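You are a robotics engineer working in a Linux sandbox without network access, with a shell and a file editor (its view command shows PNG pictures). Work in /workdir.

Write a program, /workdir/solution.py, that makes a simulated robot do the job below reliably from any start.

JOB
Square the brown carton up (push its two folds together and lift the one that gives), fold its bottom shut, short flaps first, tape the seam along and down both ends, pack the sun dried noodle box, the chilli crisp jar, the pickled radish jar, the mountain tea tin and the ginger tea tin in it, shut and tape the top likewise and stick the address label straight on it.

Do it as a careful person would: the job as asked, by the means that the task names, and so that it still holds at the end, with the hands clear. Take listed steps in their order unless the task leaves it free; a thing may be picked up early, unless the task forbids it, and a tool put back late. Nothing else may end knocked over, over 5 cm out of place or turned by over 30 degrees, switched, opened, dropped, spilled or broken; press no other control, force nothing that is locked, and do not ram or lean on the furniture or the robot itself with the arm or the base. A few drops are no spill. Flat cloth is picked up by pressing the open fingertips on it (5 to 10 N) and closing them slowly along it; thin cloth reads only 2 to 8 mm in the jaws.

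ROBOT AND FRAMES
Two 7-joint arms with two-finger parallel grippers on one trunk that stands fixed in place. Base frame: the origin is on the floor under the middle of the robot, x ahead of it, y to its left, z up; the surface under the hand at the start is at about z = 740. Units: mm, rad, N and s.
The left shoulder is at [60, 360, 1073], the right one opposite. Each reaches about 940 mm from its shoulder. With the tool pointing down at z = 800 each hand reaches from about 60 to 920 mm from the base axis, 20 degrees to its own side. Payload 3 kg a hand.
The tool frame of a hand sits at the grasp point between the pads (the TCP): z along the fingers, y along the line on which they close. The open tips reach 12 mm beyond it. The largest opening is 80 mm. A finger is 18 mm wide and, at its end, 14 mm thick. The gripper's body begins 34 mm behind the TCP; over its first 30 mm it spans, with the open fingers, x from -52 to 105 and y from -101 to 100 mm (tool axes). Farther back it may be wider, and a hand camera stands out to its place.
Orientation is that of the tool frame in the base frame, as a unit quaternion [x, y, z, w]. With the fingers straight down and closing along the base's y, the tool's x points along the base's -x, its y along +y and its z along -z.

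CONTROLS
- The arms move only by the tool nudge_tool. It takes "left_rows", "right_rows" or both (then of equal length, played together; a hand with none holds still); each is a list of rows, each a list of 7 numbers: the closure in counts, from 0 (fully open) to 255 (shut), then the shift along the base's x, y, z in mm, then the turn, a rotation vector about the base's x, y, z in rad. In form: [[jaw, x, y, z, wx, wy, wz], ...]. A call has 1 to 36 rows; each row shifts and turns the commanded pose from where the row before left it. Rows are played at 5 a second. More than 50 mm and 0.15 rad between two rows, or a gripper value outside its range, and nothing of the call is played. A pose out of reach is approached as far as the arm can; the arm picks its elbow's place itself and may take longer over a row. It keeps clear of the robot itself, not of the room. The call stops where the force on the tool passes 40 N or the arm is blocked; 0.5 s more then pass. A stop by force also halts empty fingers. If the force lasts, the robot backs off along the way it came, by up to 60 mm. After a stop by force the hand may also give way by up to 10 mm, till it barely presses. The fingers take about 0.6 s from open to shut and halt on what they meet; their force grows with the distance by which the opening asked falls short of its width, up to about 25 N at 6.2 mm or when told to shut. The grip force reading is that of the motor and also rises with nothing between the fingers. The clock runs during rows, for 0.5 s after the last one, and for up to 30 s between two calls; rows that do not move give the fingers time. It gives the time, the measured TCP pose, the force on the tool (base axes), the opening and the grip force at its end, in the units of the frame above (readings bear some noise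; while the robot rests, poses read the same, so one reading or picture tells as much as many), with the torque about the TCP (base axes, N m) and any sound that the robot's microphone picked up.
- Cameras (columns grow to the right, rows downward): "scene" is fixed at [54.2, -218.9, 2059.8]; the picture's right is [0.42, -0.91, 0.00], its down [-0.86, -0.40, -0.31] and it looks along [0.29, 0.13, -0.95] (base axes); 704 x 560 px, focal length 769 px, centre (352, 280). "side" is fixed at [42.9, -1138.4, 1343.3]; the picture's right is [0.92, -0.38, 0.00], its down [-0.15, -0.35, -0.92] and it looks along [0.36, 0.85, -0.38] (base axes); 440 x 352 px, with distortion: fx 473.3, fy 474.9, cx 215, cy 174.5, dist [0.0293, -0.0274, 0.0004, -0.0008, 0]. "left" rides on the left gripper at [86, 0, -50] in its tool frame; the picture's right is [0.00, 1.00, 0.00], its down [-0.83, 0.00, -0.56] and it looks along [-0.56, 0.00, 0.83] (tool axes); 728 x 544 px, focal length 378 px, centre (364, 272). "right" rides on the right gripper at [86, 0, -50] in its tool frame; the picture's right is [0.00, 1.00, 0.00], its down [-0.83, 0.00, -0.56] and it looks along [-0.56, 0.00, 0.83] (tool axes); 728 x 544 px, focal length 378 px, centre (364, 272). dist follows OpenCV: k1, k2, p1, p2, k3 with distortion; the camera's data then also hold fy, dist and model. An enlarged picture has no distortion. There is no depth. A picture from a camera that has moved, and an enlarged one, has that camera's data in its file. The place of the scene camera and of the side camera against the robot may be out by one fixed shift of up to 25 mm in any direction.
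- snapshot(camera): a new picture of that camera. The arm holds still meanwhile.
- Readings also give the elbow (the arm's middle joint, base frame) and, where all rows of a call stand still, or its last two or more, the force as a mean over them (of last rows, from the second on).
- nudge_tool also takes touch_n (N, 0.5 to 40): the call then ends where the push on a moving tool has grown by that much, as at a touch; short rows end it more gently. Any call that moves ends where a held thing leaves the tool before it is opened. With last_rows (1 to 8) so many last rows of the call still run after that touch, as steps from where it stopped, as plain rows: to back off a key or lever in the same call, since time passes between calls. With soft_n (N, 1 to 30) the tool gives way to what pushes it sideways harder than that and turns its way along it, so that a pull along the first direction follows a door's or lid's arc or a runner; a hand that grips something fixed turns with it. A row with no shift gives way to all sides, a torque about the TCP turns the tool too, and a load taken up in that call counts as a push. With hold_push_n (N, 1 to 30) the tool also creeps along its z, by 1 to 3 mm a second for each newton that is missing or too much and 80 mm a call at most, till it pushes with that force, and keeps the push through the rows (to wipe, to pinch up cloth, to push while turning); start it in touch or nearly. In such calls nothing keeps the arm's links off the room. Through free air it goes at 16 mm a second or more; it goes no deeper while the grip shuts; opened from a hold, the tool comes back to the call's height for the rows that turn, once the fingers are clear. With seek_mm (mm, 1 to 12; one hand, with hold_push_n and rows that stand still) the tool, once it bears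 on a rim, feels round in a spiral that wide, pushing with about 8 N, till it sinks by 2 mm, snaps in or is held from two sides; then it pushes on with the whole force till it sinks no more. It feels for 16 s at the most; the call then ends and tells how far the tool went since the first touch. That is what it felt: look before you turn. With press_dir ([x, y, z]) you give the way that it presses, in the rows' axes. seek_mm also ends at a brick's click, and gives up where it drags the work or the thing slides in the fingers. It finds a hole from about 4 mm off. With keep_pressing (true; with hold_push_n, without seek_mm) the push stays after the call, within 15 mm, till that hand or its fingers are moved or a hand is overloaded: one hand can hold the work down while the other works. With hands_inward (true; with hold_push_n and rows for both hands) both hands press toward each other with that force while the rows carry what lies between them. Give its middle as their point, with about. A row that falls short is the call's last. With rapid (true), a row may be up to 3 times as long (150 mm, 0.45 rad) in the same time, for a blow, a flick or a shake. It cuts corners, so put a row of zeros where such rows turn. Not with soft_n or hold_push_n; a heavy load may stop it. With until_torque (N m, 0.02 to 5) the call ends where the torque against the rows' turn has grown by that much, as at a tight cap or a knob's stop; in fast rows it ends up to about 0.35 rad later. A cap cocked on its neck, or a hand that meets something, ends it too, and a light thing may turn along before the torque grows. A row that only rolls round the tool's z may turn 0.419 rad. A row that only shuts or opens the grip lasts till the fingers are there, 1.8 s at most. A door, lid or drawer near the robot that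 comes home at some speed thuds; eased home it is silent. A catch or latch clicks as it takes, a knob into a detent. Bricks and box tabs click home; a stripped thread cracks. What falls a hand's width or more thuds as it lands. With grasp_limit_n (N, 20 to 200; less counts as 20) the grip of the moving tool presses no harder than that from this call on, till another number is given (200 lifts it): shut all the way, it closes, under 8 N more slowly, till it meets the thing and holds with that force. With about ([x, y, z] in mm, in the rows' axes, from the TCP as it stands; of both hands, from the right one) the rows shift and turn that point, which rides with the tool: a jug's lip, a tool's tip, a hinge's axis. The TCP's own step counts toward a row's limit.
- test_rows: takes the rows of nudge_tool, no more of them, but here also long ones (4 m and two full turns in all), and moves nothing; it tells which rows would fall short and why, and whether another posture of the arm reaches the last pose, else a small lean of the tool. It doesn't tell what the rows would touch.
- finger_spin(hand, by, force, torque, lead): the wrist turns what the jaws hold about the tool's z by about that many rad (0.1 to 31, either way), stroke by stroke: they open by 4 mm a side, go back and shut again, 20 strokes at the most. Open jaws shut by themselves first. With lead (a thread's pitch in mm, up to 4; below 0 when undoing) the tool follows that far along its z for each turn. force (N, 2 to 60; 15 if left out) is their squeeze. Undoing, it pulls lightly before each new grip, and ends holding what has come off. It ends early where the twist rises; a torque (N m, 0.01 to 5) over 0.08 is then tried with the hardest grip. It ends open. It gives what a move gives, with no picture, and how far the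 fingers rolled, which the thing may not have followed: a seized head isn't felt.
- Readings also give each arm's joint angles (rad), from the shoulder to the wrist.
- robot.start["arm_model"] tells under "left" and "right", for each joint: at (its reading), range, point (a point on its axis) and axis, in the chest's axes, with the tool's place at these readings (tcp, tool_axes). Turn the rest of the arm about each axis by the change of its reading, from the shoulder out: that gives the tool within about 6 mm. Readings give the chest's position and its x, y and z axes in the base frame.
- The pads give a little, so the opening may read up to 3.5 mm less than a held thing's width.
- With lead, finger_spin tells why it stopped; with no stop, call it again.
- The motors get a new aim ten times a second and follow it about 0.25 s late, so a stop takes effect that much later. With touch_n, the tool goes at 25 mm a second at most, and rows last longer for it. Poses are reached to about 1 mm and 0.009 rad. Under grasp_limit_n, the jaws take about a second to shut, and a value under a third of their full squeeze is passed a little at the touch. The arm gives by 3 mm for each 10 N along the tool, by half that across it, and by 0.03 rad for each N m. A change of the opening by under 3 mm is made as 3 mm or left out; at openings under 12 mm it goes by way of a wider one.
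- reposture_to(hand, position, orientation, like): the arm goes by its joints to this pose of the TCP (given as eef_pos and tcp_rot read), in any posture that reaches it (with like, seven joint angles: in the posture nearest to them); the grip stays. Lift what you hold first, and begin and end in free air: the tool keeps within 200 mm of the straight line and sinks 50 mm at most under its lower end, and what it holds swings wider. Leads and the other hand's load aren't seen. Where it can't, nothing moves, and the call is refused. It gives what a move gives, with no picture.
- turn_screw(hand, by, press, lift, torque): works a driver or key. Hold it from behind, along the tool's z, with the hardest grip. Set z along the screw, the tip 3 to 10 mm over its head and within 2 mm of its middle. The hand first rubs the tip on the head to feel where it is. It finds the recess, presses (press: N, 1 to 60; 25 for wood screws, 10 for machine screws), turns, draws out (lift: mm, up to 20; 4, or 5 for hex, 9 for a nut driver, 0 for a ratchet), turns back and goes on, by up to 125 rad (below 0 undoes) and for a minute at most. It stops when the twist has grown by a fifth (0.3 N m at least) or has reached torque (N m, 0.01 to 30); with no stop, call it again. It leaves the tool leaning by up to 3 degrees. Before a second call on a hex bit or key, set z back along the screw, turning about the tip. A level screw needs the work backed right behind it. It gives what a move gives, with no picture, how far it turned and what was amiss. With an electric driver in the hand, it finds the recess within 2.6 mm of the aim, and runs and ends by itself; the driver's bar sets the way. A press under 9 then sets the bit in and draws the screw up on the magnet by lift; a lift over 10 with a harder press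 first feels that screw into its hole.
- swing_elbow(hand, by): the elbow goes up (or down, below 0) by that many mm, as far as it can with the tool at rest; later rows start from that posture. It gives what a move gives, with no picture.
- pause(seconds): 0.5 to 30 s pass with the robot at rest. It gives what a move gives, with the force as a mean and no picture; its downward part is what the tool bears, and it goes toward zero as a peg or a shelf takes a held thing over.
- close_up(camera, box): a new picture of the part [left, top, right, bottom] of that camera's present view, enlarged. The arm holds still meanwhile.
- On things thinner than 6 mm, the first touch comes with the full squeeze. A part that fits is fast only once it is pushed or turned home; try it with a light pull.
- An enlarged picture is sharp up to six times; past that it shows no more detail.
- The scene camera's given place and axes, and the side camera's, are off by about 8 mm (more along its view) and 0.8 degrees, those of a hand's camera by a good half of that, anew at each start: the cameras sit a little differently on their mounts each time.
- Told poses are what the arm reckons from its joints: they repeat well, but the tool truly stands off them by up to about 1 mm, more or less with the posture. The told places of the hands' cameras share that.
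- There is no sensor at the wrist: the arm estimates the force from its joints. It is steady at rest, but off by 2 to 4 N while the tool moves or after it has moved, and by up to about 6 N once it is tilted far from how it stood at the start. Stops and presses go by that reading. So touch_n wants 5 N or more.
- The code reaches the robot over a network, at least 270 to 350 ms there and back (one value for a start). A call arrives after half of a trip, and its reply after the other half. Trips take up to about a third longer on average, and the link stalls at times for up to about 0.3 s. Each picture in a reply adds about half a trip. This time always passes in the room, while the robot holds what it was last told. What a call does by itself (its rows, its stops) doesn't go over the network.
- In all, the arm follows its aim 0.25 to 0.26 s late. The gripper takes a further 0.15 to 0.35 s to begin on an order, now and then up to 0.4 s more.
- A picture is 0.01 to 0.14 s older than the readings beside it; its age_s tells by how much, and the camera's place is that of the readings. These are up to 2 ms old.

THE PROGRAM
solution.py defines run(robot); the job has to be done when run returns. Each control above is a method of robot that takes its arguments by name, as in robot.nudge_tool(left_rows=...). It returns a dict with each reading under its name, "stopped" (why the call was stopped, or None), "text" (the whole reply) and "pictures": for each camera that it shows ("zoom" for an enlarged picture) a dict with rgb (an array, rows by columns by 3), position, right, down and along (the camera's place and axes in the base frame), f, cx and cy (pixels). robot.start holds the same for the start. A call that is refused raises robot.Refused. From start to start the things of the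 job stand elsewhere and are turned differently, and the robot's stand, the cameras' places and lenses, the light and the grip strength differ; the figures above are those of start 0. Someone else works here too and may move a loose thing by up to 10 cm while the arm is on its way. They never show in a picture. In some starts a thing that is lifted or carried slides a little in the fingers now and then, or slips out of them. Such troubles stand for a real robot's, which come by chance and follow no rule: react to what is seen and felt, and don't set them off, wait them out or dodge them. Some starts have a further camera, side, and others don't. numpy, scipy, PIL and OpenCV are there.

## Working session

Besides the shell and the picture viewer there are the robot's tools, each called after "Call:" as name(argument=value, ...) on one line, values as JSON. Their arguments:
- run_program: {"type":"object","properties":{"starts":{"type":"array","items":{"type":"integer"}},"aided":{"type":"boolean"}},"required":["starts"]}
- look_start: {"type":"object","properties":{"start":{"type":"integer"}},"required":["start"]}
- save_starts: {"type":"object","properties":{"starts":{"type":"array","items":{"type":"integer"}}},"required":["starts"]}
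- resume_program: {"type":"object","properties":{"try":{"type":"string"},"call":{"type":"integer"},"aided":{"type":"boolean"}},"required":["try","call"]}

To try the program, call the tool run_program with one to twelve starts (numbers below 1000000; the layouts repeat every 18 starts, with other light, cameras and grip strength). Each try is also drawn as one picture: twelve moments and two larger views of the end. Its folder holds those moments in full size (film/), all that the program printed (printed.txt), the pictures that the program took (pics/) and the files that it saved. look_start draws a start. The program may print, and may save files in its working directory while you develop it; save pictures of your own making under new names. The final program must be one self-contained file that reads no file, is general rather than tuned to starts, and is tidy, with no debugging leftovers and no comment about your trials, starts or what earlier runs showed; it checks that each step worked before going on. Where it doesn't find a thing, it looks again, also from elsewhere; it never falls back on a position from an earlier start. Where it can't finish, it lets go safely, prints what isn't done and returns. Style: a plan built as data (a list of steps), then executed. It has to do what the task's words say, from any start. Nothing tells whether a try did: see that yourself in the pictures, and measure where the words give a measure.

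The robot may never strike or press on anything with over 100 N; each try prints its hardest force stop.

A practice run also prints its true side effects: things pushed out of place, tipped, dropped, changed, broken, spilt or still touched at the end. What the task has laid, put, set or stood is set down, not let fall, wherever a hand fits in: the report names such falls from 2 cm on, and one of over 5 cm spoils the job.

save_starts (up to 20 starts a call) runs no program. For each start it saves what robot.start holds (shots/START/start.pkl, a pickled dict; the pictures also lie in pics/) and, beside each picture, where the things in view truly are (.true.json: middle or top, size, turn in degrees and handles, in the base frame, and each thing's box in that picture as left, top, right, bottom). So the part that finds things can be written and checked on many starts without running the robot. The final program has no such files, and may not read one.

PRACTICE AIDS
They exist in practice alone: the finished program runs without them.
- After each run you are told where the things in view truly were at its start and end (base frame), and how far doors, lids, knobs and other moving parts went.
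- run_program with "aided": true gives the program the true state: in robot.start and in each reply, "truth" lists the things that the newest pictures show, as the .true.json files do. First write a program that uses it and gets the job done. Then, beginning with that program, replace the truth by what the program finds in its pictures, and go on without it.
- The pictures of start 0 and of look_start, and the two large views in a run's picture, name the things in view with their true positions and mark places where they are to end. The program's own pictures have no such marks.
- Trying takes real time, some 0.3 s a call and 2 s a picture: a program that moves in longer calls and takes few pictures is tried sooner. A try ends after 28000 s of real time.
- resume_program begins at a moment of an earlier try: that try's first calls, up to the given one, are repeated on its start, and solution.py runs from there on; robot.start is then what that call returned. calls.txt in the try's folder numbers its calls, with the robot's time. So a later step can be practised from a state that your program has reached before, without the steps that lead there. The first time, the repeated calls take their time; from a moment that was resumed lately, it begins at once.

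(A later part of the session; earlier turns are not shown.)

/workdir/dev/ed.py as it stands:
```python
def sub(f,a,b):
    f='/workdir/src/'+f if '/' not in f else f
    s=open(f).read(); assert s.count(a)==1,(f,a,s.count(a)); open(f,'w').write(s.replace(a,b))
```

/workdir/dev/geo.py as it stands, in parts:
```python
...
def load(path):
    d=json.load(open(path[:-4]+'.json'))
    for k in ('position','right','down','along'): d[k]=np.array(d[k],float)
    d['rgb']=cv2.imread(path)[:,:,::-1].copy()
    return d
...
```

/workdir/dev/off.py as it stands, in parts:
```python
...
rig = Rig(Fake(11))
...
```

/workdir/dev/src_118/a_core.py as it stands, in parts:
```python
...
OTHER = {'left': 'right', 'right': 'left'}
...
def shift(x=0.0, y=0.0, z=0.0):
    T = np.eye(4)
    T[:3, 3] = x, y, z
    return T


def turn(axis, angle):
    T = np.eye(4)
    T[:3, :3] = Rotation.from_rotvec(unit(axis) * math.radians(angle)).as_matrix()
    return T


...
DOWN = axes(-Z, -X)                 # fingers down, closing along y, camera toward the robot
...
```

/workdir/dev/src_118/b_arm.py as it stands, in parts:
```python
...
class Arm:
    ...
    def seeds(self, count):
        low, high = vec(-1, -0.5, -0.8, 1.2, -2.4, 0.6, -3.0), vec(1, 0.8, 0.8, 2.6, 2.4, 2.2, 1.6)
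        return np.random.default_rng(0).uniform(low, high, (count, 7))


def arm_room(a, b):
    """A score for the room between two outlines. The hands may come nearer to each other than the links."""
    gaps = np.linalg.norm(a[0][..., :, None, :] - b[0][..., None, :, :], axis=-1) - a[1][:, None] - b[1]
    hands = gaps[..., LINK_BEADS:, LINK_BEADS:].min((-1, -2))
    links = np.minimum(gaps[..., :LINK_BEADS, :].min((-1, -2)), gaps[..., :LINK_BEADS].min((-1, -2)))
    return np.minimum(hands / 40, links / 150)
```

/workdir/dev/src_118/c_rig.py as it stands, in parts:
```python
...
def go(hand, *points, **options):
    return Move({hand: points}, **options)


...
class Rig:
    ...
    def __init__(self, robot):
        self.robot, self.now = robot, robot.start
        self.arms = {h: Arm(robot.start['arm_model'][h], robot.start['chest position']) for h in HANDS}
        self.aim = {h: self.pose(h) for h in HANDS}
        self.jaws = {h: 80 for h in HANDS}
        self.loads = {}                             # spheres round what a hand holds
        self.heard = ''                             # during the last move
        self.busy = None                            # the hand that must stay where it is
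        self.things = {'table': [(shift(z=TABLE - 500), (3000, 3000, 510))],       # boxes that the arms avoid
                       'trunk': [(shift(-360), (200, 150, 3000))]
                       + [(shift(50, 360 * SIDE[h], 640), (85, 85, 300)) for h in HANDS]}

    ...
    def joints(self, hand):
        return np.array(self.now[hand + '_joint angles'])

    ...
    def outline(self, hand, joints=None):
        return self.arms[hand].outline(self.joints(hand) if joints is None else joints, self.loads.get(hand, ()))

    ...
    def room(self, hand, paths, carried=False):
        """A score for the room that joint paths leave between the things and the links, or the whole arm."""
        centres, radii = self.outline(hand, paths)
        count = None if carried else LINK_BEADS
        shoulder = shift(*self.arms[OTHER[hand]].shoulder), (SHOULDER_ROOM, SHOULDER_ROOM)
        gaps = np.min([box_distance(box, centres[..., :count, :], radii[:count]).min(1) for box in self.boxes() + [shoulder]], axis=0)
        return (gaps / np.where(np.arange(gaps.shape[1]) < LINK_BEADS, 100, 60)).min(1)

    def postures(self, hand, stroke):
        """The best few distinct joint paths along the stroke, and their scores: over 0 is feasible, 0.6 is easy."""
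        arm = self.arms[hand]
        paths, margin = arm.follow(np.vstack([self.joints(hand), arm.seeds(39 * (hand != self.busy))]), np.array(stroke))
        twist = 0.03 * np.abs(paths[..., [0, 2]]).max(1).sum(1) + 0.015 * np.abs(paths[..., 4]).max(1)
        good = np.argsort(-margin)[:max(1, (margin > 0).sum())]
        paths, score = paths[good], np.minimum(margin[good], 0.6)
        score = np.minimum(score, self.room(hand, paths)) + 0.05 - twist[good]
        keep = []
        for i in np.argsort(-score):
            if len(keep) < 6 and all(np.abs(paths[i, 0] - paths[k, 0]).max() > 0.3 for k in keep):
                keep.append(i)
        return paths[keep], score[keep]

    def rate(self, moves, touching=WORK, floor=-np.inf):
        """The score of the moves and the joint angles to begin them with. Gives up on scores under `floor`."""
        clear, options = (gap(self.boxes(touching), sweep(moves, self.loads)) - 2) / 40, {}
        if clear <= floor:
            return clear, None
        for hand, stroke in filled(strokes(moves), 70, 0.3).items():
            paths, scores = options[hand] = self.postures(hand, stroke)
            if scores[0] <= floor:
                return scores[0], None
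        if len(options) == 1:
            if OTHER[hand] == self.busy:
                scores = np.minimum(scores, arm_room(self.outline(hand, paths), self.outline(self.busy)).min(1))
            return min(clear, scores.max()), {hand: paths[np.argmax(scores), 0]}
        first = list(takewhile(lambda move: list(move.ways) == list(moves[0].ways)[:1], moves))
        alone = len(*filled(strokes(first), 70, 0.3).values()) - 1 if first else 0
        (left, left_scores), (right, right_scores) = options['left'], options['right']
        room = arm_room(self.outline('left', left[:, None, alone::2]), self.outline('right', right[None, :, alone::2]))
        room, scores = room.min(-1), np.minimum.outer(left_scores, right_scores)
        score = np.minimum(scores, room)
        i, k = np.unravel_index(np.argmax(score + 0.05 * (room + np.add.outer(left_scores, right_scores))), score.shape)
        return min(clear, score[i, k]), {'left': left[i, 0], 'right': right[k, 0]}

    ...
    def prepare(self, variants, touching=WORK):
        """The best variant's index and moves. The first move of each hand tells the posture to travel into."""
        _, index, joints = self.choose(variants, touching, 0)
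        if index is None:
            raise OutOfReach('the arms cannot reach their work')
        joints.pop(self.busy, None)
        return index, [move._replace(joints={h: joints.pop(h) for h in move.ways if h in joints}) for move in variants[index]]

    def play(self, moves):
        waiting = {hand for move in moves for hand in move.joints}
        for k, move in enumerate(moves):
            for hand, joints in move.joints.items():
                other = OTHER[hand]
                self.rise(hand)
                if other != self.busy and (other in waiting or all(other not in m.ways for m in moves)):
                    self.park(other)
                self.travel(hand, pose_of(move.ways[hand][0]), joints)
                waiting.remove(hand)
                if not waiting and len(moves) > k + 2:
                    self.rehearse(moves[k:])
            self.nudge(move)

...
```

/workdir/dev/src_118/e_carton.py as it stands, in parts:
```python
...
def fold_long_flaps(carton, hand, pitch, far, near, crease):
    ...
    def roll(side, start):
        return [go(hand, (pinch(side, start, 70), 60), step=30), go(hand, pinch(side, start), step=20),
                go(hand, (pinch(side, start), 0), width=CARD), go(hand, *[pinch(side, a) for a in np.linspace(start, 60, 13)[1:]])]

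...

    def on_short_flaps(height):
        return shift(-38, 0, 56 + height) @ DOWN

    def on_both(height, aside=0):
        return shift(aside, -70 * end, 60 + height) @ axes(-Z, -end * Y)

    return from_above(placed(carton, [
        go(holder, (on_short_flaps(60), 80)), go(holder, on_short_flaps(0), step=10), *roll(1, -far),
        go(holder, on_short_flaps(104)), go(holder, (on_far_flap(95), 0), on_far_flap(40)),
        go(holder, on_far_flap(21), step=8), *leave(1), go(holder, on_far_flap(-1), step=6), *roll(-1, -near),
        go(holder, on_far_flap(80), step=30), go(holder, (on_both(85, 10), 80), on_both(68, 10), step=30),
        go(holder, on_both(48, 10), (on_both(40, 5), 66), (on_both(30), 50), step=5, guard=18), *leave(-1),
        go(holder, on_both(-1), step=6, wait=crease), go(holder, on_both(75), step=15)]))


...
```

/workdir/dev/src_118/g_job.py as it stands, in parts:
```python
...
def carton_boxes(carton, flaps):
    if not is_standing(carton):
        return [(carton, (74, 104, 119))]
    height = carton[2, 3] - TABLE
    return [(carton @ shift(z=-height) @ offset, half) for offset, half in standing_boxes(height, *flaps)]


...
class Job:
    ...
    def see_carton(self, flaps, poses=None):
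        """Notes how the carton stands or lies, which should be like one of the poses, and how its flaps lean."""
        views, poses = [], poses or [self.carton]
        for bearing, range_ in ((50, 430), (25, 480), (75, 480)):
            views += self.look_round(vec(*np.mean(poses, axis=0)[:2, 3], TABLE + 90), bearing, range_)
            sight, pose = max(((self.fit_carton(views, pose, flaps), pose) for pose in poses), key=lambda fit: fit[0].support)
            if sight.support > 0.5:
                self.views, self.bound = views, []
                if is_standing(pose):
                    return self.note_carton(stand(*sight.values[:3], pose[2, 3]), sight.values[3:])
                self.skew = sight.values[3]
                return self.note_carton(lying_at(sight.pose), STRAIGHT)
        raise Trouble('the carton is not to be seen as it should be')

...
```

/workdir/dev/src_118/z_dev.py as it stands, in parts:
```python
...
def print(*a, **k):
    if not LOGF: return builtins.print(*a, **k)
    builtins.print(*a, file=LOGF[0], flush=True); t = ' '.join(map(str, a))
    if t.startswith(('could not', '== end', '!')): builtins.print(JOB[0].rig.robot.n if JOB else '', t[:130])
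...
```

View /workdir/pics/m1.png

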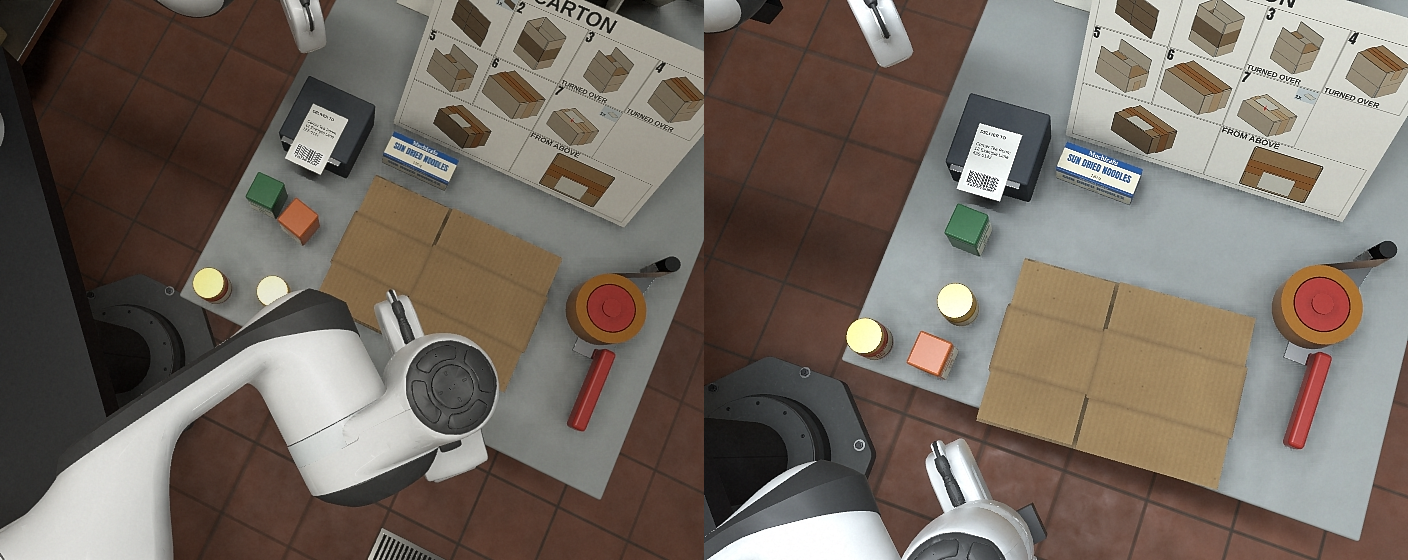

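```bash
cd /workdir; python3 - <<'E'
exec(open('/workdir/dev/ed.py').read())
sub('c_rig.py',"        self.busy = None                            # the hand that must stay where it is\n","")
sub('c_rig.py',"arm.seeds(39 * (hand != self.busy))","arm.seeds(39)")
sub('c_rig.py',"""            if OTHER[hand] == self.busy:
                scores = np.minimum(scores, arm_room(self.outline(hand, paths), self.outline(self.busy)).min(1))
""","")
sub('c_rig.py',"        joints.pop(self.busy, None)\n","")
sub('c_rig.py',"if other != self.busy and (other in waiting or all(other not in m.ways for m in moves)):","if other in waiting or all(other not in m.ways for m in moves):")
sub('c_rig.py',"LINK_BEADS, 100, 60)).min(1)","LINK_BEADS, 100, 80)).min(1)")
sub('g_job.py',"""        views, poses = [], poses or [self.carton]
""","""        views, poses = [], poses or [self.carton]
        self.rig.things['carton'] += [box for pose in poses for box in carton_boxes(pose, flaps)]
""")
sub('e_carton.py',"""    def on_short_flaps(height):
        return shift(-38, 0, 56 + height) @ DOWN
""","""    def on_short_flaps(height, aside=0, tilt=0):
        return shift(-38, -end * aside, 56 + height) @ turn(X, end * tilt) @ DOWN
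""")
sub('e_carton.py',"""        go(holder, (on_short_flaps(60), 80)), go(holder, on_short_flaps(0), step=10), *roll(1, -far),
""","""        go(holder, (on_short_flaps(75, 11, 10), 80)),
        go(holder, on_short_flaps(45, 11, 10), on_short_flaps(45, -4, 10), on_short_flaps(30, -5), on_short_flaps(0), step=10),
        *roll(1, -far),
""")
E
grep -n busy src/* dev/*.py; cat dev/off.py; python3 - <<'E'
import pickle
st=pickle.load(open('/workdir/shots/0/start.pkl','rb')); print(st['arm_model']['right']['range'])
E
```

```text
"""offline use of the program's parts"""
import glob, pickle, sys
exec(''.join(open(f).read() for f in sorted(glob.glob('/workdir/src/*.py'))))
class Fake:
    Refused = RuntimeError
    def __init__(s, n): s.start = pickle.load(open(f'/workdir/shots/{n}/start.pkl', 'rb'))
rig = Rig(Fake(11))
def hand_gap(Tl, Tr, load=None, wl=80):
    f = np.array(beads((0,wl/2+7,4),(0,wl/2+13,-26),10,3) + beads((0,-wl/2-7,4),(0,-wl/2-13,-26),10,3))
    a = np.vstack([HAND_BODY, f]); b = HAND_BODY if load is None else np.vstack([HAND_BODY, load])
    return (np.linalg.norm(apply(Tl, a[:, :3])[:, None] - apply(Tr, b[:, :3])[None], axis=-1) - a[:, 3, None] - b[:, 3]).min()
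Rig.choose, Rig.prepare, Job.track, find_carton = _choose, _prepare, _track, _find_carton
def why(moves, touching=WORK):
    ways = filled(strokes(moves), 70, 0.3); best = {}
    for hand, stroke in ways.items():
        arm = rig.arms[hand]; paths, sc = rig.postures(hand, stroke); best[hand] = paths; q = paths[0]
        err = np.linalg.norm(arm.forward(q)[0] - np.array(stroke)[:, :3, 3], axis=1)
        free = np.minimum(q - arm.limits[:, 0], arm.limits[:, 1] - q); k = np.unravel_index(free.argmin(), free.shape)
        c, r = rig.outline(hand, q)
        rooms = {n: (round(min(box_distance(b, c, r)[:, :LINK_BEADS].min() for b in B)), round(gap(B, sweep([m._replace(ways={hand: m.ways[hand]}) for m in moves if hand in m.ways], rig.loads)))) for n, B in rig.things.items()}
        print(hand, np.round(sc, 2).tolist(), 'err %.0f at %d/%d' % (err.max(), err.argmax(), len(q)), stroke[err.argmax()][:3, 3], 'limit j%d %.2f at %d' % (k[1] + 1, free.min(), k[0]), 'j4min %.2f j6 %.2f' % (q[:, 3].min(), np.abs(q[:, 5]).min()), {n: v for n, v in rooms.items() if v[0] < 60 or (v[1] < 40 and n not in touching)})
    if len(best) == 2:
        room = arm_room(rig.outline('left', best['left'][0]), rig.outline('right', best['right'][0])); print('arms', np.round(room, 2).tolist())
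def scene11():
    rig.things['leaflet'] = (stand(774,-150,0, 873) @ shift(-48) @ turn(Y, 20), vec(5, 210, 141)); rig.things['feeder'] = (stand(660, 147, 4, 777), vec(60, 60, 38))
import json
def truth(s):
    T={}
    for f in glob.glob(f'/workdir/shots/{s}/pics/*.true.json'):
        for t in json.load(open(f))['things']: T[t['name']]=t
    return T
def data(n):
    """collected views of layout n"""
    D = pickle.load(open(glob.glob(f'/workdir/runs/08[56]_start{18 + n}/data.pkl')[0], 'rb'))
    for v in D['log']: v['pic']['rgb'] = cv2.imdecode(np.frombuffer(v.pop('png'), np.uint8), 1)
    return D
_truth0 = truth
def truth(n):
    return {**_truth0(n), **{k: v for k, v in pickle.load(open(glob.glob(f'/workdir/runs/08[56]_start{18 + n}/data.pkl')[0], 'rb'))['truth'].items() if 'size' in v}}
def views(D, *tags):
    return [View(v['cam'], v['pic']) for v in D['log'] if v['tag'] in tags]
def true_poses(n):
    T=truth(n); P={k.split()[0]: stand(*T[k]['centre'][:2],T[k]['yaw']) for k in T if 'jar' in k or ' tin' in k or 'noodle' in k or 'address' in k}
    t=T['brown carton']; P['flat']=stand(*t['centre'][:2],t['yaw']+90)@shift(0,-70)
    t=T['red tape gun']; P['gun']=stand(*t['handles'][0][:2], t['yaw']) @ shift(125, 27.3)
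    t=T['carton leaflet']; P['leaflet']=stand(*t['centre'][:2],t['yaw']+90)@shift(-96.5)
    P['noodle']=P.pop('sun'); P['radish']=P.pop('pickled'); P['label']=P.pop('address')@turn(Z,90)
    return P
def draw(eyes, view, rgb, parts, colour=(0,255,0)):
    P=[view.project(p, eyes.mount[view.hand]) for p in parts]; w,nn=outline_points(P)
    for u,v in w@np.vstack(P): cv2.circle(rgb,(int(round(u)),int(round(v))),0,colour,-1)
[[-2.86234, 2.86234], [-1.72788, 1.72788], [-2.86234, 2.86234], [0.10472, 3.03687], [-2.86234, 2.86234], [-0.57596, 3.12414], [-3.64774, 2.07694]]
```

```bash
cd /workdir; python3 dev/mk.py - 99; python3 -c "import ast;ast.parse(open('solution.py').read())"
```

```text
(no output)
```

Call:
run_program(starts=[126,128,129,132], aided=true)

```text
start 126: the program ran to its end; ended at 2250 s after 973 calls; force stops 1, the hardest at 40 N; side effects: none; picture: runs/119_start126/film.png
truly, at the start (base frame, mm): sun dried noodle box middle [630.0, -60.0, 760.0], turned -90.0 degrees; brown carton inside top [348.0, -98.0, 813.0], turned -92.0 degrees; chilli crisp jar middle [352.0, 164.0, 772.0], turned -162.0 degrees; pickled radish jar middle [342.0, 55.0, 772.0], turned -111.0 degrees; mountain tea tin middle [447.0, 148.0, 774.0], turned 173.0 degrees; ginger tea tin middle [443.0, 70.0, 774.0], turned 177.0 degrees; address label middle [592.0, 90.0, 815.0], turned -78.0 degrees; carton leaflet middle [769.0, -215.0, 873.0], turned -91.0 degrees; brown carton back top flap middle [470.0, -241.0, 751.0], turned to 0.0 degrees (shut 90.0, open 0.0); label feeder middle [625.0, 97.0, 777.0], turned -78.0 degrees; red tape gun middle [435.0, -411.0, 769.0], turned -3.0 degrees; brown carton front top flap middle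 [474.0, -102.0, 742.0], turned to 0.0 degrees (shut 90.0, open 0.0); brown carton back wall middle [386.0, -239.0, 751.0], turned to 178.0 degrees (shut 90.0, open 0.0); brown carton left top flap middle [471.0, -71.0, 748.0], turned to 0.0 degrees (shut 90.0, open 0.0); brown carton right wall middle [385.0, -269.0, 744.0], turned to 2.0 degrees (shut 90.0, open 0.0); brown carton left wall middle [391.0, -69.0, 748.0], turned to 2.0 degrees (shut 90.0, open 0.0)
truly, at the end (base frame, mm): brown carton middle [470.0, -204.0, 790.0], turned -105.0 degrees; sun dried noodle box middle [401.0, -184.0, 763.0], turned 165.0 degrees; brown carton inside top [401.0, -186.0, 748.0], turned -105.0 degrees; chilli crisp jar middle [419.0, -239.0, 779.0], turned -178.0 degrees; pickled radish jar middle [356.0, -225.0, 779.0], turned 51.0 degrees; mountain tea tin middle [443.0, -147.0, 781.0], turned 165.0 degrees; ginger tea tin middle [383.0, -129.0, 781.0], turned 165.0 degrees; address label middle [432.0, -193.0, 840.0], turned -14.0 degrees
truly, parts that move: brown carton back top flap turns from 90 (shut) to 0 (open) degrees: 0 at the start, -130.8 to 90.3 on the way, 90.2 at the end; brown carton front top flap turns from 90 (shut) to 0 (open) degrees: 0 at the start, -129.2 to 90.3 on the way, 90.2 at the end; brown carton back wall turns from 90 (shut) to 0 (open) degrees: 178 at the start, 45.1 to 178 on the way, 89.7 at the end; brown carton left top flap turns from 90 (shut) to 0 (open) degrees: 0 at the start, -139.9 to 103.2 on the way, 89.9 at the end; brown carton right wall turns from 90 (shut) to 0 (open) degrees: 2 at the start, 2 to 134.9 on the way, 90.3 at the end; brown carton left wall turns from 90 (shut) to 0 (open) degrees: 2 at the start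, 2 to 134.9 on the way, 90.3 at the end; brown carton back bottom flap turns from 90 (shut) to 0 (open) degrees: 0 at the start, -2 to 90.3 on the way, 90 at the end; brown carton right bottom flap turns from 90 (shut) to 0 (open) degrees: -0 at the start, -0 to 113.6 on the way, 89.7 at the end
64 could not put the goods aside: stopped in row 5 (right hand): the force on the tool passed its limit at 40 N (the readings are fro
973 == end (call 973)

start 128: the program ran to its end; ended at 2292 s after 976 calls; force stops 0; side effects: none; picture: runs/119_start128/film.png
truly, at the start (base frame, mm): brown carton middle [416.0, -226.0, 742.0], turned -81.0 degrees; sun dried noodle box middle [626.0, -190.0, 760.0], turned -88.0 degrees; brown carton inside top [374.0, -232.0, 813.0], turned -81.0 degrees; chilli crisp jar middle [331.0, -36.0, 772.0], turned -12.0 degrees; pickled radish jar middle [318.0, 46.0, 772.0], turned -145.0 degrees; mountain tea tin middle [403.0, 46.0, 774.0], turned -154.0 degrees; ginger tea tin middle [467.0, -37.0, 774.0], turned -97.0 degrees; address label middle [578.0, -2.0, 815.0], turned -93.0 degrees; brown carton back bottom flap middle [354.0, -377.0, 751.0], turned to 0.0 degrees (shut 90.0, open 0.0); brown carton back wall middle [437.0, -364.0, 751.0], turned to 178.0 degrees (shut 90.0, open 0.0); brown carton right bottom flap middle [363.0, -406.0, 744.0], turned to -0.0 degrees (shut 90.0, open 0.0); brown carton right wall middle [442.0, -394.0, 744.0], turned to 2.0 degrees (shut 90.0, open 0.0); brown carton back top flap middle [520.0, -352.0, 751.0], turned to 0.0 degrees (shut 90.0, open 0.0); brown carton right top flap middle [521.0, -382.0, 744.0], turned to -0.0 degrees (shut 90.0, open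 0.0); brown carton front bottom flap middle [333.0, -239.0, 742.0], turned to 0.0 degrees (shut 90.0, open 0.0); brown carton left bottom flap middle [332.0, -208.0, 748.0], turned to 0.0 degrees (shut 90.0, open 0.0)
truly, at the end (base frame, mm): brown carton middle [466.0, -204.0, 790.0], turned -105.0 degrees; sun dried noodle box middle [396.0, -185.0, 763.0], turned -15.0 degrees; brown carton inside top [397.0, -186.0, 748.0], turned -105.0 degrees; chilli crisp jar middle [412.0, -240.0, 779.0], turned 0.0 degrees; pickled radish jar middle [352.0, -223.0, 779.0], turned 169.0 degrees; mountain tea tin middle [440.0, -149.0, 781.0], turned -105.0 degrees; ginger tea tin middle [374.0, -130.0, 781.0], turned -105.0 degrees; address label middle [430.0, -194.0, 840.0], turned -14.0 degrees
truly, parts that move: brown carton back bottom flap turns from 90 (shut) to 0 (open) degrees: 0 at the start, -2 to 90.3 on the way, 90 at the end; brown carton back wall turns from 90 (shut) to 0 (open) degrees: 178 at the start, 45.2 to 178 on the way, 89.4 at the end; brown carton right bottom flap turns from 90 (shut) to 0 (open) degrees: -0 at the start, -0.1 to 112.1 on the way, 89.7 at the end; brown carton right wall turns from 90 (shut) to 0 (open) degrees: 2 at the start, 2 to 134.8 on the way, 90.6 at the end; brown carton back top flap turns from 90 (shut) to 0 (open) degrees: 0 at the start, -128.6 to 90.2 on the way, 90.1 at the end; brown carton right top flap turns from 90 (shut) to 0 (open) degrees: -0 at the start, -141.2 to 104.1 on the way, 89.7 at the end; brown carton front bottom flap turns from 90 (shut) to 0 (open) degrees: 0 at the start, -0.4 to 90.3 on the way, 90 at the end; brown carton left bottom flap turns from 90 (shut) to 0 (open) degrees: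 0 at the start, 0 to 109.6 on the way, 89.7 at the end
976 == end (call 976)

start 129: the program ran to its end; ended at 2133 s after 943 calls; force stops 0; side effects: none; picture: runs/119_start129/film.png
truly, at the start (base frame, mm): brown carton middle [495.0, -97.0, 742.0], turned -66.0 degrees; sun dried noodle box middle [680.0, -68.0, 760.0], turned -90.0 degrees; brown carton inside top [457.0, -114.0, 813.0], turned -66.0 degrees; chilli crisp jar middle [430.0, 178.0, 772.0], turned 123.0 degrees; pickled radish jar middle [360.0, -23.0, 772.0], turned -60.0 degrees; mountain tea tin middle [528.0, 86.0, 774.0], turned -168.0 degrees; ginger tea tin middle [404.0, 58.0, 774.0], turned 87.0 degrees; address label middle [638.0, 90.0, 815.0], turned -87.0 degrees; red tape gun middle [526.0, -414.0, 769.0], turned -2.0 degrees; brown carton back wall middle [552.0, -225.0, 751.0], turned to 178.0 degrees (shut 90.0, open 0.0); brown carton right bottom flap middle [491.0, -285.0, 744.0], turned to -0.0 degrees (shut 90.0, open 0.0); brown carton back bottom flap middle [476.0, -259.0, 751.0], turned to 0.0 degrees (shut 90.0, open 0.0); brown carton right top flap middle [637.0, -220.0, 744.0], turned to -0.0 degrees (shut 90.0, open 0.0); brown carton back top flap middle [629.0, -190.0, 751.0], turned to 0.0 degrees (shut 90.0, open 0.0); label feeder middle [671.0, 92.0, 777.0], turned -87.0 degrees; carton leaflet middle [824.0, -200.0, 873.0], turned -90.0 degrees
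truly, at the end (base frame, mm): brown carton middle [495.0, -203.0, 790.0], turned -93.0 degrees; sun dried noodle box middle [425.0, -198.0, 763.0], turned -3.0 degrees; brown carton inside top [423.0, -200.0, 748.0], turned -93.0 degrees; chilli crisp jar middle [454.0, -248.0, 779.0], turned -92.0 degrees; pickled radish jar middle [388.0, -244.0, 779.0], turned -65.0 degrees; mountain tea tin middle [458.0, -153.0, 781.0], turned 178.0 degrees; ginger tea tin middle [394.0, -145.0, 781.0], turned 86.0 degrees; address label middle [457.0, -198.0, 840.0], turned 177.0 degrees
truly, parts that move: brown carton back wall turns from 90 (shut) to 0 (open) degrees: 178 at the start, 45 to 178 on the way, 87.6 at the end; brown carton right bottom flap turns from 90 (shut) to 0 (open) degrees: -0 at the start, -0 to 112.4 on the way, 89.7 at the end; brown carton back bottom flap turns from 90 (shut) to 0 (open) degrees: 0 at the start, -1.7 to 90.1 on the way, 90 at the end; brown carton right top flap turns from 90 (shut) to 0 (open) degrees: -0 at the start, -140 to 103.6 on the way, 89.9 at the end; brown carton back top flap turns from 90 (shut) to 0 (open) degrees: 0 at the start, -128.5 to 90.3 on the way, 90.2 at the end; brown carton left top flap turns from 90 (shut) to 0 (open) degrees: 0 at the start, -141.8 to 103.9 on the way, 89.9 at the end; brown carton front top flap turns from 90 (shut) to 0 (open) degrees: 0 at the start, -129.6 to 90.3 on the way, 90.2 at the end; brown carton left wall turns from 90 (shut) to 0 (open) degrees: 2 at the start, 2 to 135 on the way, 92.4 at the end
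943 == end (call 943)

start 132: the program ran to its end; ended at 1163 s after 518 calls; force stops 2, the hardest at 54 N; side effects: gp gun is still touched; picture: runs/119_start132/film.png
truly, at the start (base frame, mm): brown carton middle [468.0, -113.0, 742.0], turned -70.0 degrees; sun dried noodle box middle [630.0, -60.0, 760.0], turned -90.0 degrees; brown carton inside top [428.0, -128.0, 813.0], turned -70.0 degrees; chilli crisp jar middle [330.0, 44.0, 772.0], turned 72.0 degrees; pickled radish jar middle [370.0, 162.0, 772.0], turned 112.0 degrees; mountain tea tin middle [488.0, 137.0, 774.0], turned -91.0 degrees; ginger tea tin middle [418.0, 45.0, 774.0], turned -45.0 degrees; address label middle [619.0, 108.0, 815.0], turned -92.0 degrees; label feeder middle [652.0, 106.0, 777.0], turned -92.0 degrees; brown carton back wall middle [516.0, -245.0, 751.0], turned to 178.0 degrees (shut 90.0, open 0.0); brown carton back top flap middle [594.0, -216.0, 751.0], turned to 0.0 degrees (shut 90.0, open 0.0); brown carton right top flap middle [601.0, -245.0, 744.0], turned to -0.0 degrees (shut 90.0, open 0.0); brown carton back bottom flap middle [437.0, -273.0, 751.0], turned to 0.0 degrees (shut 90.0, open 0.0); brown carton front top flap middle [546.0, -84.0, 742.0], turned to 0.0 degrees (shut 90.0, open 0.0); brown carton right bottom flap middle [451.0, -300.0, 744.0], turned to -0.0 degrees (shut 90.0, open 0.0); brown carton left wall middle [457.0, -85.0, 748.0], turned to 2.0 degrees (shut 90.0, open 0.0)
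truly, at the end (base frame, mm): brown carton middle [316.0, -57.0, 859.0], turned -113.0 degrees; sun dried noodle box middle [291.0, 128.0, 760.0], turned -90.0 degrees; brown carton inside top [382.0, -85.0, 901.0], turned -113.0 degrees; chilli crisp jar middle [373.0, 98.0, 772.0], turned 72.0 degrees; pickled radish jar middle [370.0, 162.0, 772.0], turned 112.0 degrees; mountain tea tin middle [488.0, 137.0, 774.0], turned -91.0 degrees; ginger tea tin middle [758.0, 139.0, 774.0], turned 0.0 degrees; address label middle [619.0, 108.0, 815.0], turned -92.0 degrees
truly, parts that move: brown carton back wall turns from 90 (shut) to 0 (open) degrees: 178 at the start, 45.2 to 178 on the way, 90.5 at the end; brown carton back top flap turns from 90 (shut) to 0 (open) degrees: 0 at the start, 0 to 1.3 on the way, 1.3 at the end; brown carton right top flap turns from 90 (shut) to 0 (open) degrees: -0 at the start, -0 to -0 on the way, -0 at the end; brown carton back bottom flap turns from 90 (shut) to 0 (open) degrees: 0 at the start, -2 to 90.4 on the way, 90.3 at the end; brown carton front top flap turns from 90 (shut) to 0 (open) degrees: 0 at the start, -0.1 to 1.5 on the way, -0.1 at the end; brown carton right bottom flap turns from 90 (shut) to 0 (open) degrees: -0 at the start, -0 to 113.5 on the way, 90 at the end; brown carton left wall turns from 90 (shut) to 0 (open) degrees: 2 at the start, 2 to 134.8 on the way, 89.5 at the end; brown carton left top flap turns from 90 (shut) to 0 (open) degrees: 0 at the start, 0 to 0 on the way, 0 at the end
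384 could not tape the bottom: stopped in row 10 (right hand): the force on the tool passed its limit at 40 N (the readings are from a
394 could not take the hands away: stopped in row 19 (right hand): the force on the tool passed its limit at 54 N (the readings are fr
453 could not tape the bottom: the gun is not to be seen
485 could not tape the bottom: the gun is not to be seen
515 could not tape the bottom: the gun is not to be seen
```

```bash
cd /workdir; awk '/== 10 /,0' runs/119_start132/log.txt | cut -c1-200 | head -60; echo; awk '/== 2 /,/== 3/' runs/119_start126/log.txt | cut -c1-200 | head -40
```

```text
== 10 tape the bottom (call 328)
329 r [ 260 -176 1410] F[-1  3 -1] w80 [ 0.7 -1.   0.   2.2  0.   1.4 -0.3]
330 r [ 433 -454 1089] F[0 2 1] w80 [-0.1 -0.4 -0.1  2.4 -0.1  1.3 -0.3]
331 r [ 432 -453 1091] F[-1  4  0] w80
332 r [ 432 -453  920] F[1 1 0] w80
334 r [ 431 -452  824] F[-2  2  1] w50
335 r [ 431 -452  770] F[0 3 0] w50
336 r [ 431 -452  769] F[0 3 0] w22
337 r [ 430 -452  869] F[-3  2 -5] w22
339 r [ 430 -452 1091] F[-1  2 -4] w22
341 r [ 431 -452 1090] F[-2  3 -5] w22
343 r [ 310 -550 1170] F[ 0  3 -4] w22 [-0.2 -0.8 -0.4  2.5 -0.3  1.5 -0.4]
344 l [ 502   89 1157] F[0 1 0] w80 [ 0.6 -0.1 -0.1  2.  -0.1  1.3 -0.7]
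345 l [ 351 -178 1090] F[0 1 0] w80 [ 1.   0.2  0.   1.8 -0.   1.2 -0.9]
346 l [ 352 -179 1090] F[0 1 0] w80
347 l [ 352 -179 1073] F[-2  0  0] w80
348 l [ 352 -179  993] F[-1  1 -1] w80
349 l [ 352 -180  934] F[0 0 6] w50
350 l [ 356 -174  927] F[0 2 7] w50
351 l [ 356 -174  924] F[ 1  2 10] w50
352 r [ 380 -322 1512] F[ 2  1 -4] w22 [-0.  -0.7  0.1  1.7 -0.   1.6 -0.1]
353 r [ 263 -121 1647] F[ 2  2 -7] w22 [ 0.  -0.6  0.4  1.2  0.1  1.7  0.1]
354 r [ 475   12 1328] F[-3  4 -5] w22 [0.2 0.2 0.4 1.3 0.6 1.9 0.8]
355 r [ 458   86 1123] F[-2  4 -7] w22 [0.3 0.6 0.4 1.3 0.8 2.  1.3]
357 r [ 459   85 1122] F[ 0  4 -5] w22
358 r [ 458   85 1121] F[ 0  3 -6] w22
359 r [ 471  115 1004] F[-1  4 -7] w22
360 r [ 465   99 1035] F[ 1 10 -6] w22 heard: rip, rip
361 r [ 454   71 1088] F[-1  4 -8] w22 heard: rip
362 r [ 429   10 1094] F[-2  4 13] w22 heard: rip, rip
363 l [ 355 -173  955] F[ 0  2 -1] w50
364 l [ 244 -104  964] F[1 1 0] w50
365 l [247 -41 975] F[ 0  2 -1] w50
366 r [ 341 -208 1104] F[-2  6 16] w22 heard: rip, rip, rip, rip, rip
367 l [403 -56 950] F[0 1 0] w50
368 l [403 -55 923] F[0 2 9] w50
369 r [ 315 -269 1097] F[ 0  4 -7] w22 heard: rip
370 r [ 277 -365  992] F[-3  1 -6] w22 heard: rip
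371 r [ 280 -358  970] F[-5 -6 -2] w22 heard: rip
372 r [ 306 -289 1034] F[-2  1 -8] w22 heard: snap
373 r [ 302 -303 1166] F[-1  4 -6] w22
374 l [403 -56 985] F[0 1 0] w50
375 l [ 403  -56 1090] F[0 1 1] w50
376 r [ 302 -303 1166] F[ 0  3 -5] w22
377 l [ 463  364 1148] F[0 0 0] w50 [ 0.4 -0.6 -0.4  2.5 -0.1  1.1 -0.4]
378 l [ 310  550 1170] F[0 0 0] w50 [-0.2 -0.9 -0.4  2.5 -0.3  1.5 -0.4]
379 r [ 402 -425 1082] F[-1  3 -4] w22 [-0.2 -0.4 -0.   2.4  0.   1.5 -0.3]
380 r [ 430 -453 1090] F[ 0  1 -5] w22 [-0.2 -0.4 -0.   2.4 -0.1  1.3 -0.3]
382 r [ 432 -454 1091] F[-3  3 -3] w22
383 r [ 432 -453  880] F[-1  2 -4] w22
384 r [ 432 -453  833] F[-1  1 -5] w22 stopped in row 10 (right hand): the force on the tool passed its limit at 40 N (the readings are from after the stop); the commanded pose is now the m
could not tape the bottom: stopped in row 10 (right hand): the force on the tool passed its limit at 40 N (the readings are from after the stop); the commanded pose is now the measured one
   at {'l': ([310.0, 550.0, 1170.0], 50.2), 'r': ([432.0, -453.0, 833.0], 21.7)}
385 SNAP 
386 r [ 432 -453  833] F[-2  1 -5] w22
388 r [ 432 -453 1089] F[ 1  1 -6] w22
389 r [ 310 -550 1170] F[-2  2 -4] w22 [-0.2 -0.8 -0.4  2.5 -0.3  1.5 -0.4]
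390 r [ 431 -453 1090] F[-3  2 -5] w22 [-0.2 -0.4 -0.   2.4 -0.1  1.3 -0.3]
392 r [ 431 -453 1090] F[ 1  3 -4] w22
393 r [ 430 -453  879] F[ 1  3 -4] w22

== 2 put the goods aside (call 54)
 55 l [ 580  240 1183] F[ 2 -1 -1] w80 [ 0.5 -0.1 -0.2  1.9 -0.2  1.3 -1.4]
 56 l [ 381  520 1189] F[ 0 -2  0] w80 [-0.  -0.7 -0.3  2.4 -0.2  1.4 -0.6]
 57 l [ 310  550 1171] F[-1 -2  0] w80 [-0.2 -0.9 -0.4  2.5 -0.3  1.5 -0.4]
 58 r [ 448 -154 1141] F[1 0 1] w80 [ 0.1 -0.4  0.4  2.3  0.   1.2  0.5]
 59 r [ 340   53 1090] F[0 0 1] w80 [ 0.3 -0.2  0.7  2.2  0.1  1.1  0.9]
 60 r [ 340   53 1090] F[ 1 -1  0] w80
 61 r [340  53 907] F[1 0 1] w80
 63 r [341  54 852] F[1 0 2] w63
 64 r [342  56 816] F[ 1 -2  2] w63 stopped in row 5 (right hand): the force on the tool passed its limit at 40 N (the readings are from after the stop); the commanded pose is now the me
could not put the goods aside: stopped in row 5 (right hand): the force on the tool passed its limit at 40 N (the readings are from after the stop); the commanded pose is now the measured one
   at {'l': ([311.0, 550.0, 1170.0], 80.0), 'r': ([342.0, 56.0, 816.0], 62.9)}
 65 SNAP 
 66 r [ 341   56 1090] F[1 0 0] w63
 67 r [ 420 -404 1182] F[0 0 1] w63 [-0.  -0.7 -0.   2.4 -0.1  1.3  0. ]
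 68 r [ 310 -550 1170] F[2 1 1] w63 [-0.2 -0.8 -0.3  2.5 -0.3  1.5 -0.4]
 69 r [ 449 -155 1139] F[0 1 0] w63 [ 0.1 -0.4  0.4  2.3  0.   1.2  0.5]
 70 r [ 341   54 1090] F[ 0 -1  1] w63 [ 0.2 -0.2  0.7  2.2  0.2  1.1  0.9]
 71 r [ 341   56 1090] F[1 0 1] w63
 72 r [341  56 908] F[ 0 -1  2] w80
 73 track: radish jar moved 52
 74 r [ 341   55 1090] F[1 0 0] w80
 75 r [ 365  102 1090] F[ 0 -2  2] w80 [0.9 0.  0.1 2.  0.  1.1 1.5]
 76 r [ 366  101 1090] F[ 0 -2  1] w80
 77 r [366 101 907] F[-1  1  1] w80
 79 r [367 100 853] F[-1 -2  2] w63
 80 r [366 100 798] F[0 0 3] w63
 81 r [366 100 798] F[1 2 2] w49
 82 r [366 100 800] F[ 0  0 -3] w49
 83 r [366 100 830] F[ 1  0 -3] w49
 84 r [291 114 829] F[ 1 -1 -1] w49
 85 r [292 115 814] F[0 0 0] w49
 86 r [291 114 798] F[ 0 -2  5] w49
 87 r [291 114 797] F[1 0 2] w55
 88 r [291 114 858] F[1 1 0] w55
 89 r [291 114 928] F[1 0 0] w80
 90 r [ 292  114 1090] F[ 0 -1 -1] w80
 91 r [ 463 -208 1156] F[0 0 2] w80 [ 0.5 -0.4 -0.1  2.3 -0.1  1.3  0.8]
 92 r [ 367 -499 1174] F[0 0 0] w80 [-0.  -0.8 -0.3  2.5 -0.2  1.4 -0.1]
 93 r [ 310 -550 1170] F[3 0 1] w80 [-0.2 -0.9 -0.4  2.5 -0.3  1.5 -0.4]
```

```bash
cd /workdir; cat dev/pic.py; ls runs/119_start132/pics | grep png | tr '\n' ' ' | cut -c1-900; for d in runs/119*; do echo $d $(for k in 01 02 07 08 11 13 19 22 26; do stat -c %y $d/state$k.pkl 2>/dev/null | cut -c12-16; done); done; grep -h cpu runs/119*/log.txt | tr '\n' ' '; python3 dev/pic.py 2 1 119:132:385 119:132:340 119:132:395 119:132:333
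```

```text
"""pic(run, start, call): the picture file of a call;  CLI: pic.py COLS SCALE run:start:call ..."""
import glob, sys, os
def pic(run, start, call):
    d = f'/workdir/runs/{run}_start{start}'
    calls = [int(l.split()[0]) for l in open(d + '/calls.txt') if l.split()[-1] in ('snapshot', 'close_up')]
    files = [f for f in sorted(glob.glob(d + '/pics/*.png'), key=lambda f: int(os.path.basename(f).split('_')[0])) if not os.path.basename(f).startswith('000')]
    calls = calls[len(calls) - len(files):]
    return files[calls.index(call)]
if __name__ == '__main__':
    sys.path.insert(0, '/workdir/dev'); from mont import mont
    mont([pic(a, b, int(c)) for a, b, c in (s.split(':') for s in sys.argv[3:])], '/workdir/pics/m1.png', int(sys.argv[1]), float(sys.argv[2]))
000_left.png 000_right.png 000_scene.png 000_side.png 007_left.png 012_right.png 016_right.png 021_right.png 028_right.png 038_right.png 049_left.png 059_left.png 067_left.png 072_left.png 078_left.png 102_right.png 124_left.png 129_right.png 147_left.png 152_right.png 168_left.png 174_right.png 180_left.png 190_left.png 197_right.png 203_right.png 223_left.png 228_right.png 264_left.png 269_right.png 289_left.png 295_right.png 321_left.png 327_right.png 369_left.png 375_right.png 380_right.png 388_right.png 435_zoom.png 450_left.png 457_right.png 463_left.png 468_right.png 473_right.png 479_left.png 484_right.png 489_left.png 494_right.png 500_left.png 506_right.png 507_zoom.png 515_left.png 520_right.png 525_right.png 531_right.png 535_right.png 539_right.png 540_zoom.png 546_left.png 551_right.png 556_right.png 562_right.png 566_right.png 570_right.png 571_zoom.png 
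runs/119_start126 00:37 00:39 00:51 00:53 01:03 01:09 01:18 01:27 01:39
runs/119_start128 00:37 00:39 00:51 00:54 01:04 01:09 01:18 01:27 01:39
runs/119_start129 00:37 00:38 00:49 00:53 01:02 01:08 01:17 01:26 01:36
runs/119_start132 00:37 00:39 00:49 00:51
   cpu 70    cpu 60    cpu 73    cpu 62    cpu 91    cpu 61    cpu 68 Traceback (most recent call last):
  File "/workdir/dev/pic.py", line 11, in <module>
    mont([pic(a, b, int(c)) for a, b, c in (s.split(':') for s in sys.argv[3:])], '/workdir/pics/m1.png', int(sys.argv[1]), float(sys.argv[2]))
          ~~~^^^^^^^^^^^^^^
  File "/workdir/dev/pic.py", line 8, in pic
    return files[calls.index(call)]
                 ~~~~~~~~~~~^^^^^^
ValueError: 395 is not in list
```

View /workdir/pics/m1.png

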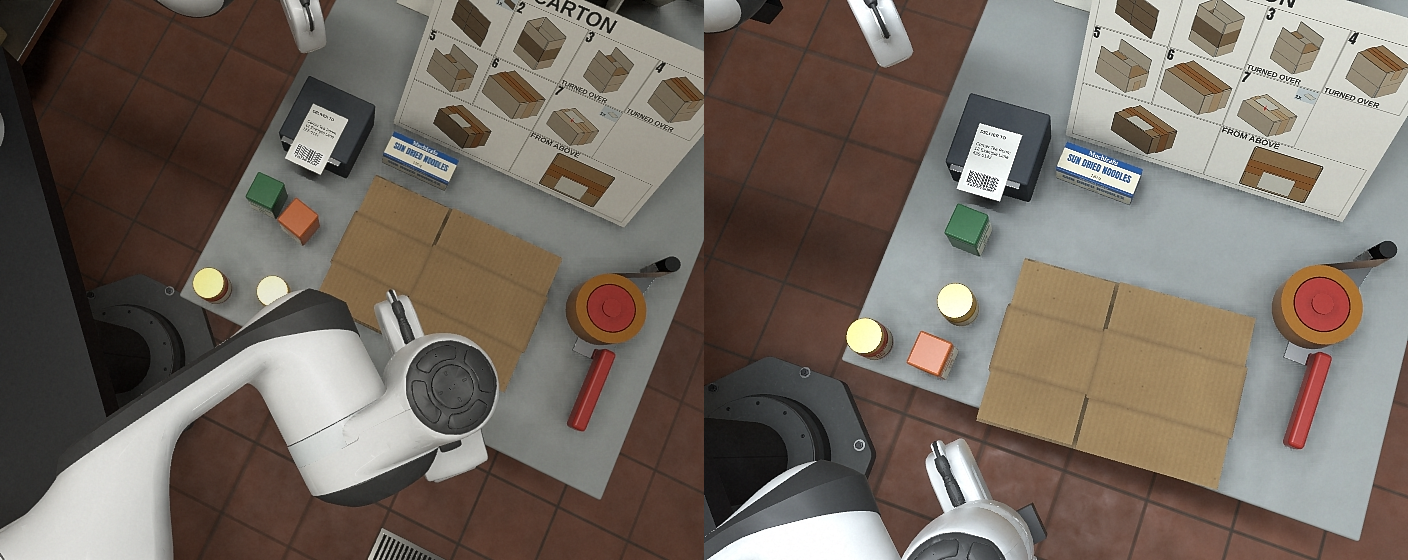

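```bash
cd /workdir; python3 dev/pic.py 2 0.8 119:132:385 119:132:333 && awk '/^393 /,0' runs/119_start132/log.txt | head -8 | cut -c1-150; for f in runs/11[89]*/log.txt; do grep -A3 -E "^ ?[0-9]+ r \[.* (879|880|881)\] F.* w2[12]$" $f | grep -E " (7[67][0-9])\] " | head -4 | tr '\n' ';'; echo; done
```

```text
393 r [ 430 -453  879] F[ 1  3 -4] w22
394 r [ 434 -455  793] F[0 4 6] w22 stopped in row 19 (right hand): the force on the tool passed its limit at 54 N (the readings are from after the st
could not take the hands away: stopped in row 19 (right hand): the force on the tool passed its limit at 54 N (the readings are from after the stop); 
395 r [ 433 -454 1088] F[ 1  0 -7] w22
396 r [ 310 -550 1171] F[ 0  3 -4] w22 [-0.2 -0.8 -0.4  2.5 -0.3  1.5 -0.4]
397 l [ 358  101 1151] F[ 0  1 -1] w50 [ 0.7 -0.5  0.   2.4 -0.   1.3  0. ]
398 l [ 279    5 1136] F[0 1 1] w50 [ 0.9 -0.4  0.1  2.4  0.1  1.2  0.1]
399 l [ 279    5 1137] F[0 0 0] w80


392 r [ 410 -460  770] F[ 1 -1  2] w22;393 r [ 410 -460  768] F[1 0 2] w50;836 r [ 412 -462  770] F[ 0 -1  2] w22;837 r [ 411 -462  770] F[ 2 -1  0] w50;
381 r [ 366 -386  771] F[ 2  1 -2] w22;382 r [ 365 -387  768] F[2 1 1] w50;
390 r [ 460 -417  770] F[-1  0  3] w22;391 r [ 460 -417  770] F[1 0 0] w50;824 r [ 463 -418  770] F[-1  1  0] w22;825 r [ 463 -418  769] F[1 2 1] w50;
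432 r [ 394 -428  771] F[1 0 5] w22;433 r [ 394 -428  772] F[2 1 1] w50;888 r [ 397 -429  772] F[-1  1  7] w22;889 r [ 397 -429  772] F[2 2 2] w50;
438 r [ 448 -562  771] F[-1  0  4] w22;439 r [ 447 -562  771] F[-1  1  0] w50;891 r [ 449 -565  770] F[-2 -2  4] w22;892 r [ 449 -565  769] F[1 0 1] w50;
420 r [ 488 -431  770] F[-1  0 -1] w22;421 r [ 488 -431  770] F[ 0  0 -1] w50;857 r [ 489 -433  770] F[ 0  1 -1] w22;858 r [ 489 -432  768] F[1 1 0] w50;
```

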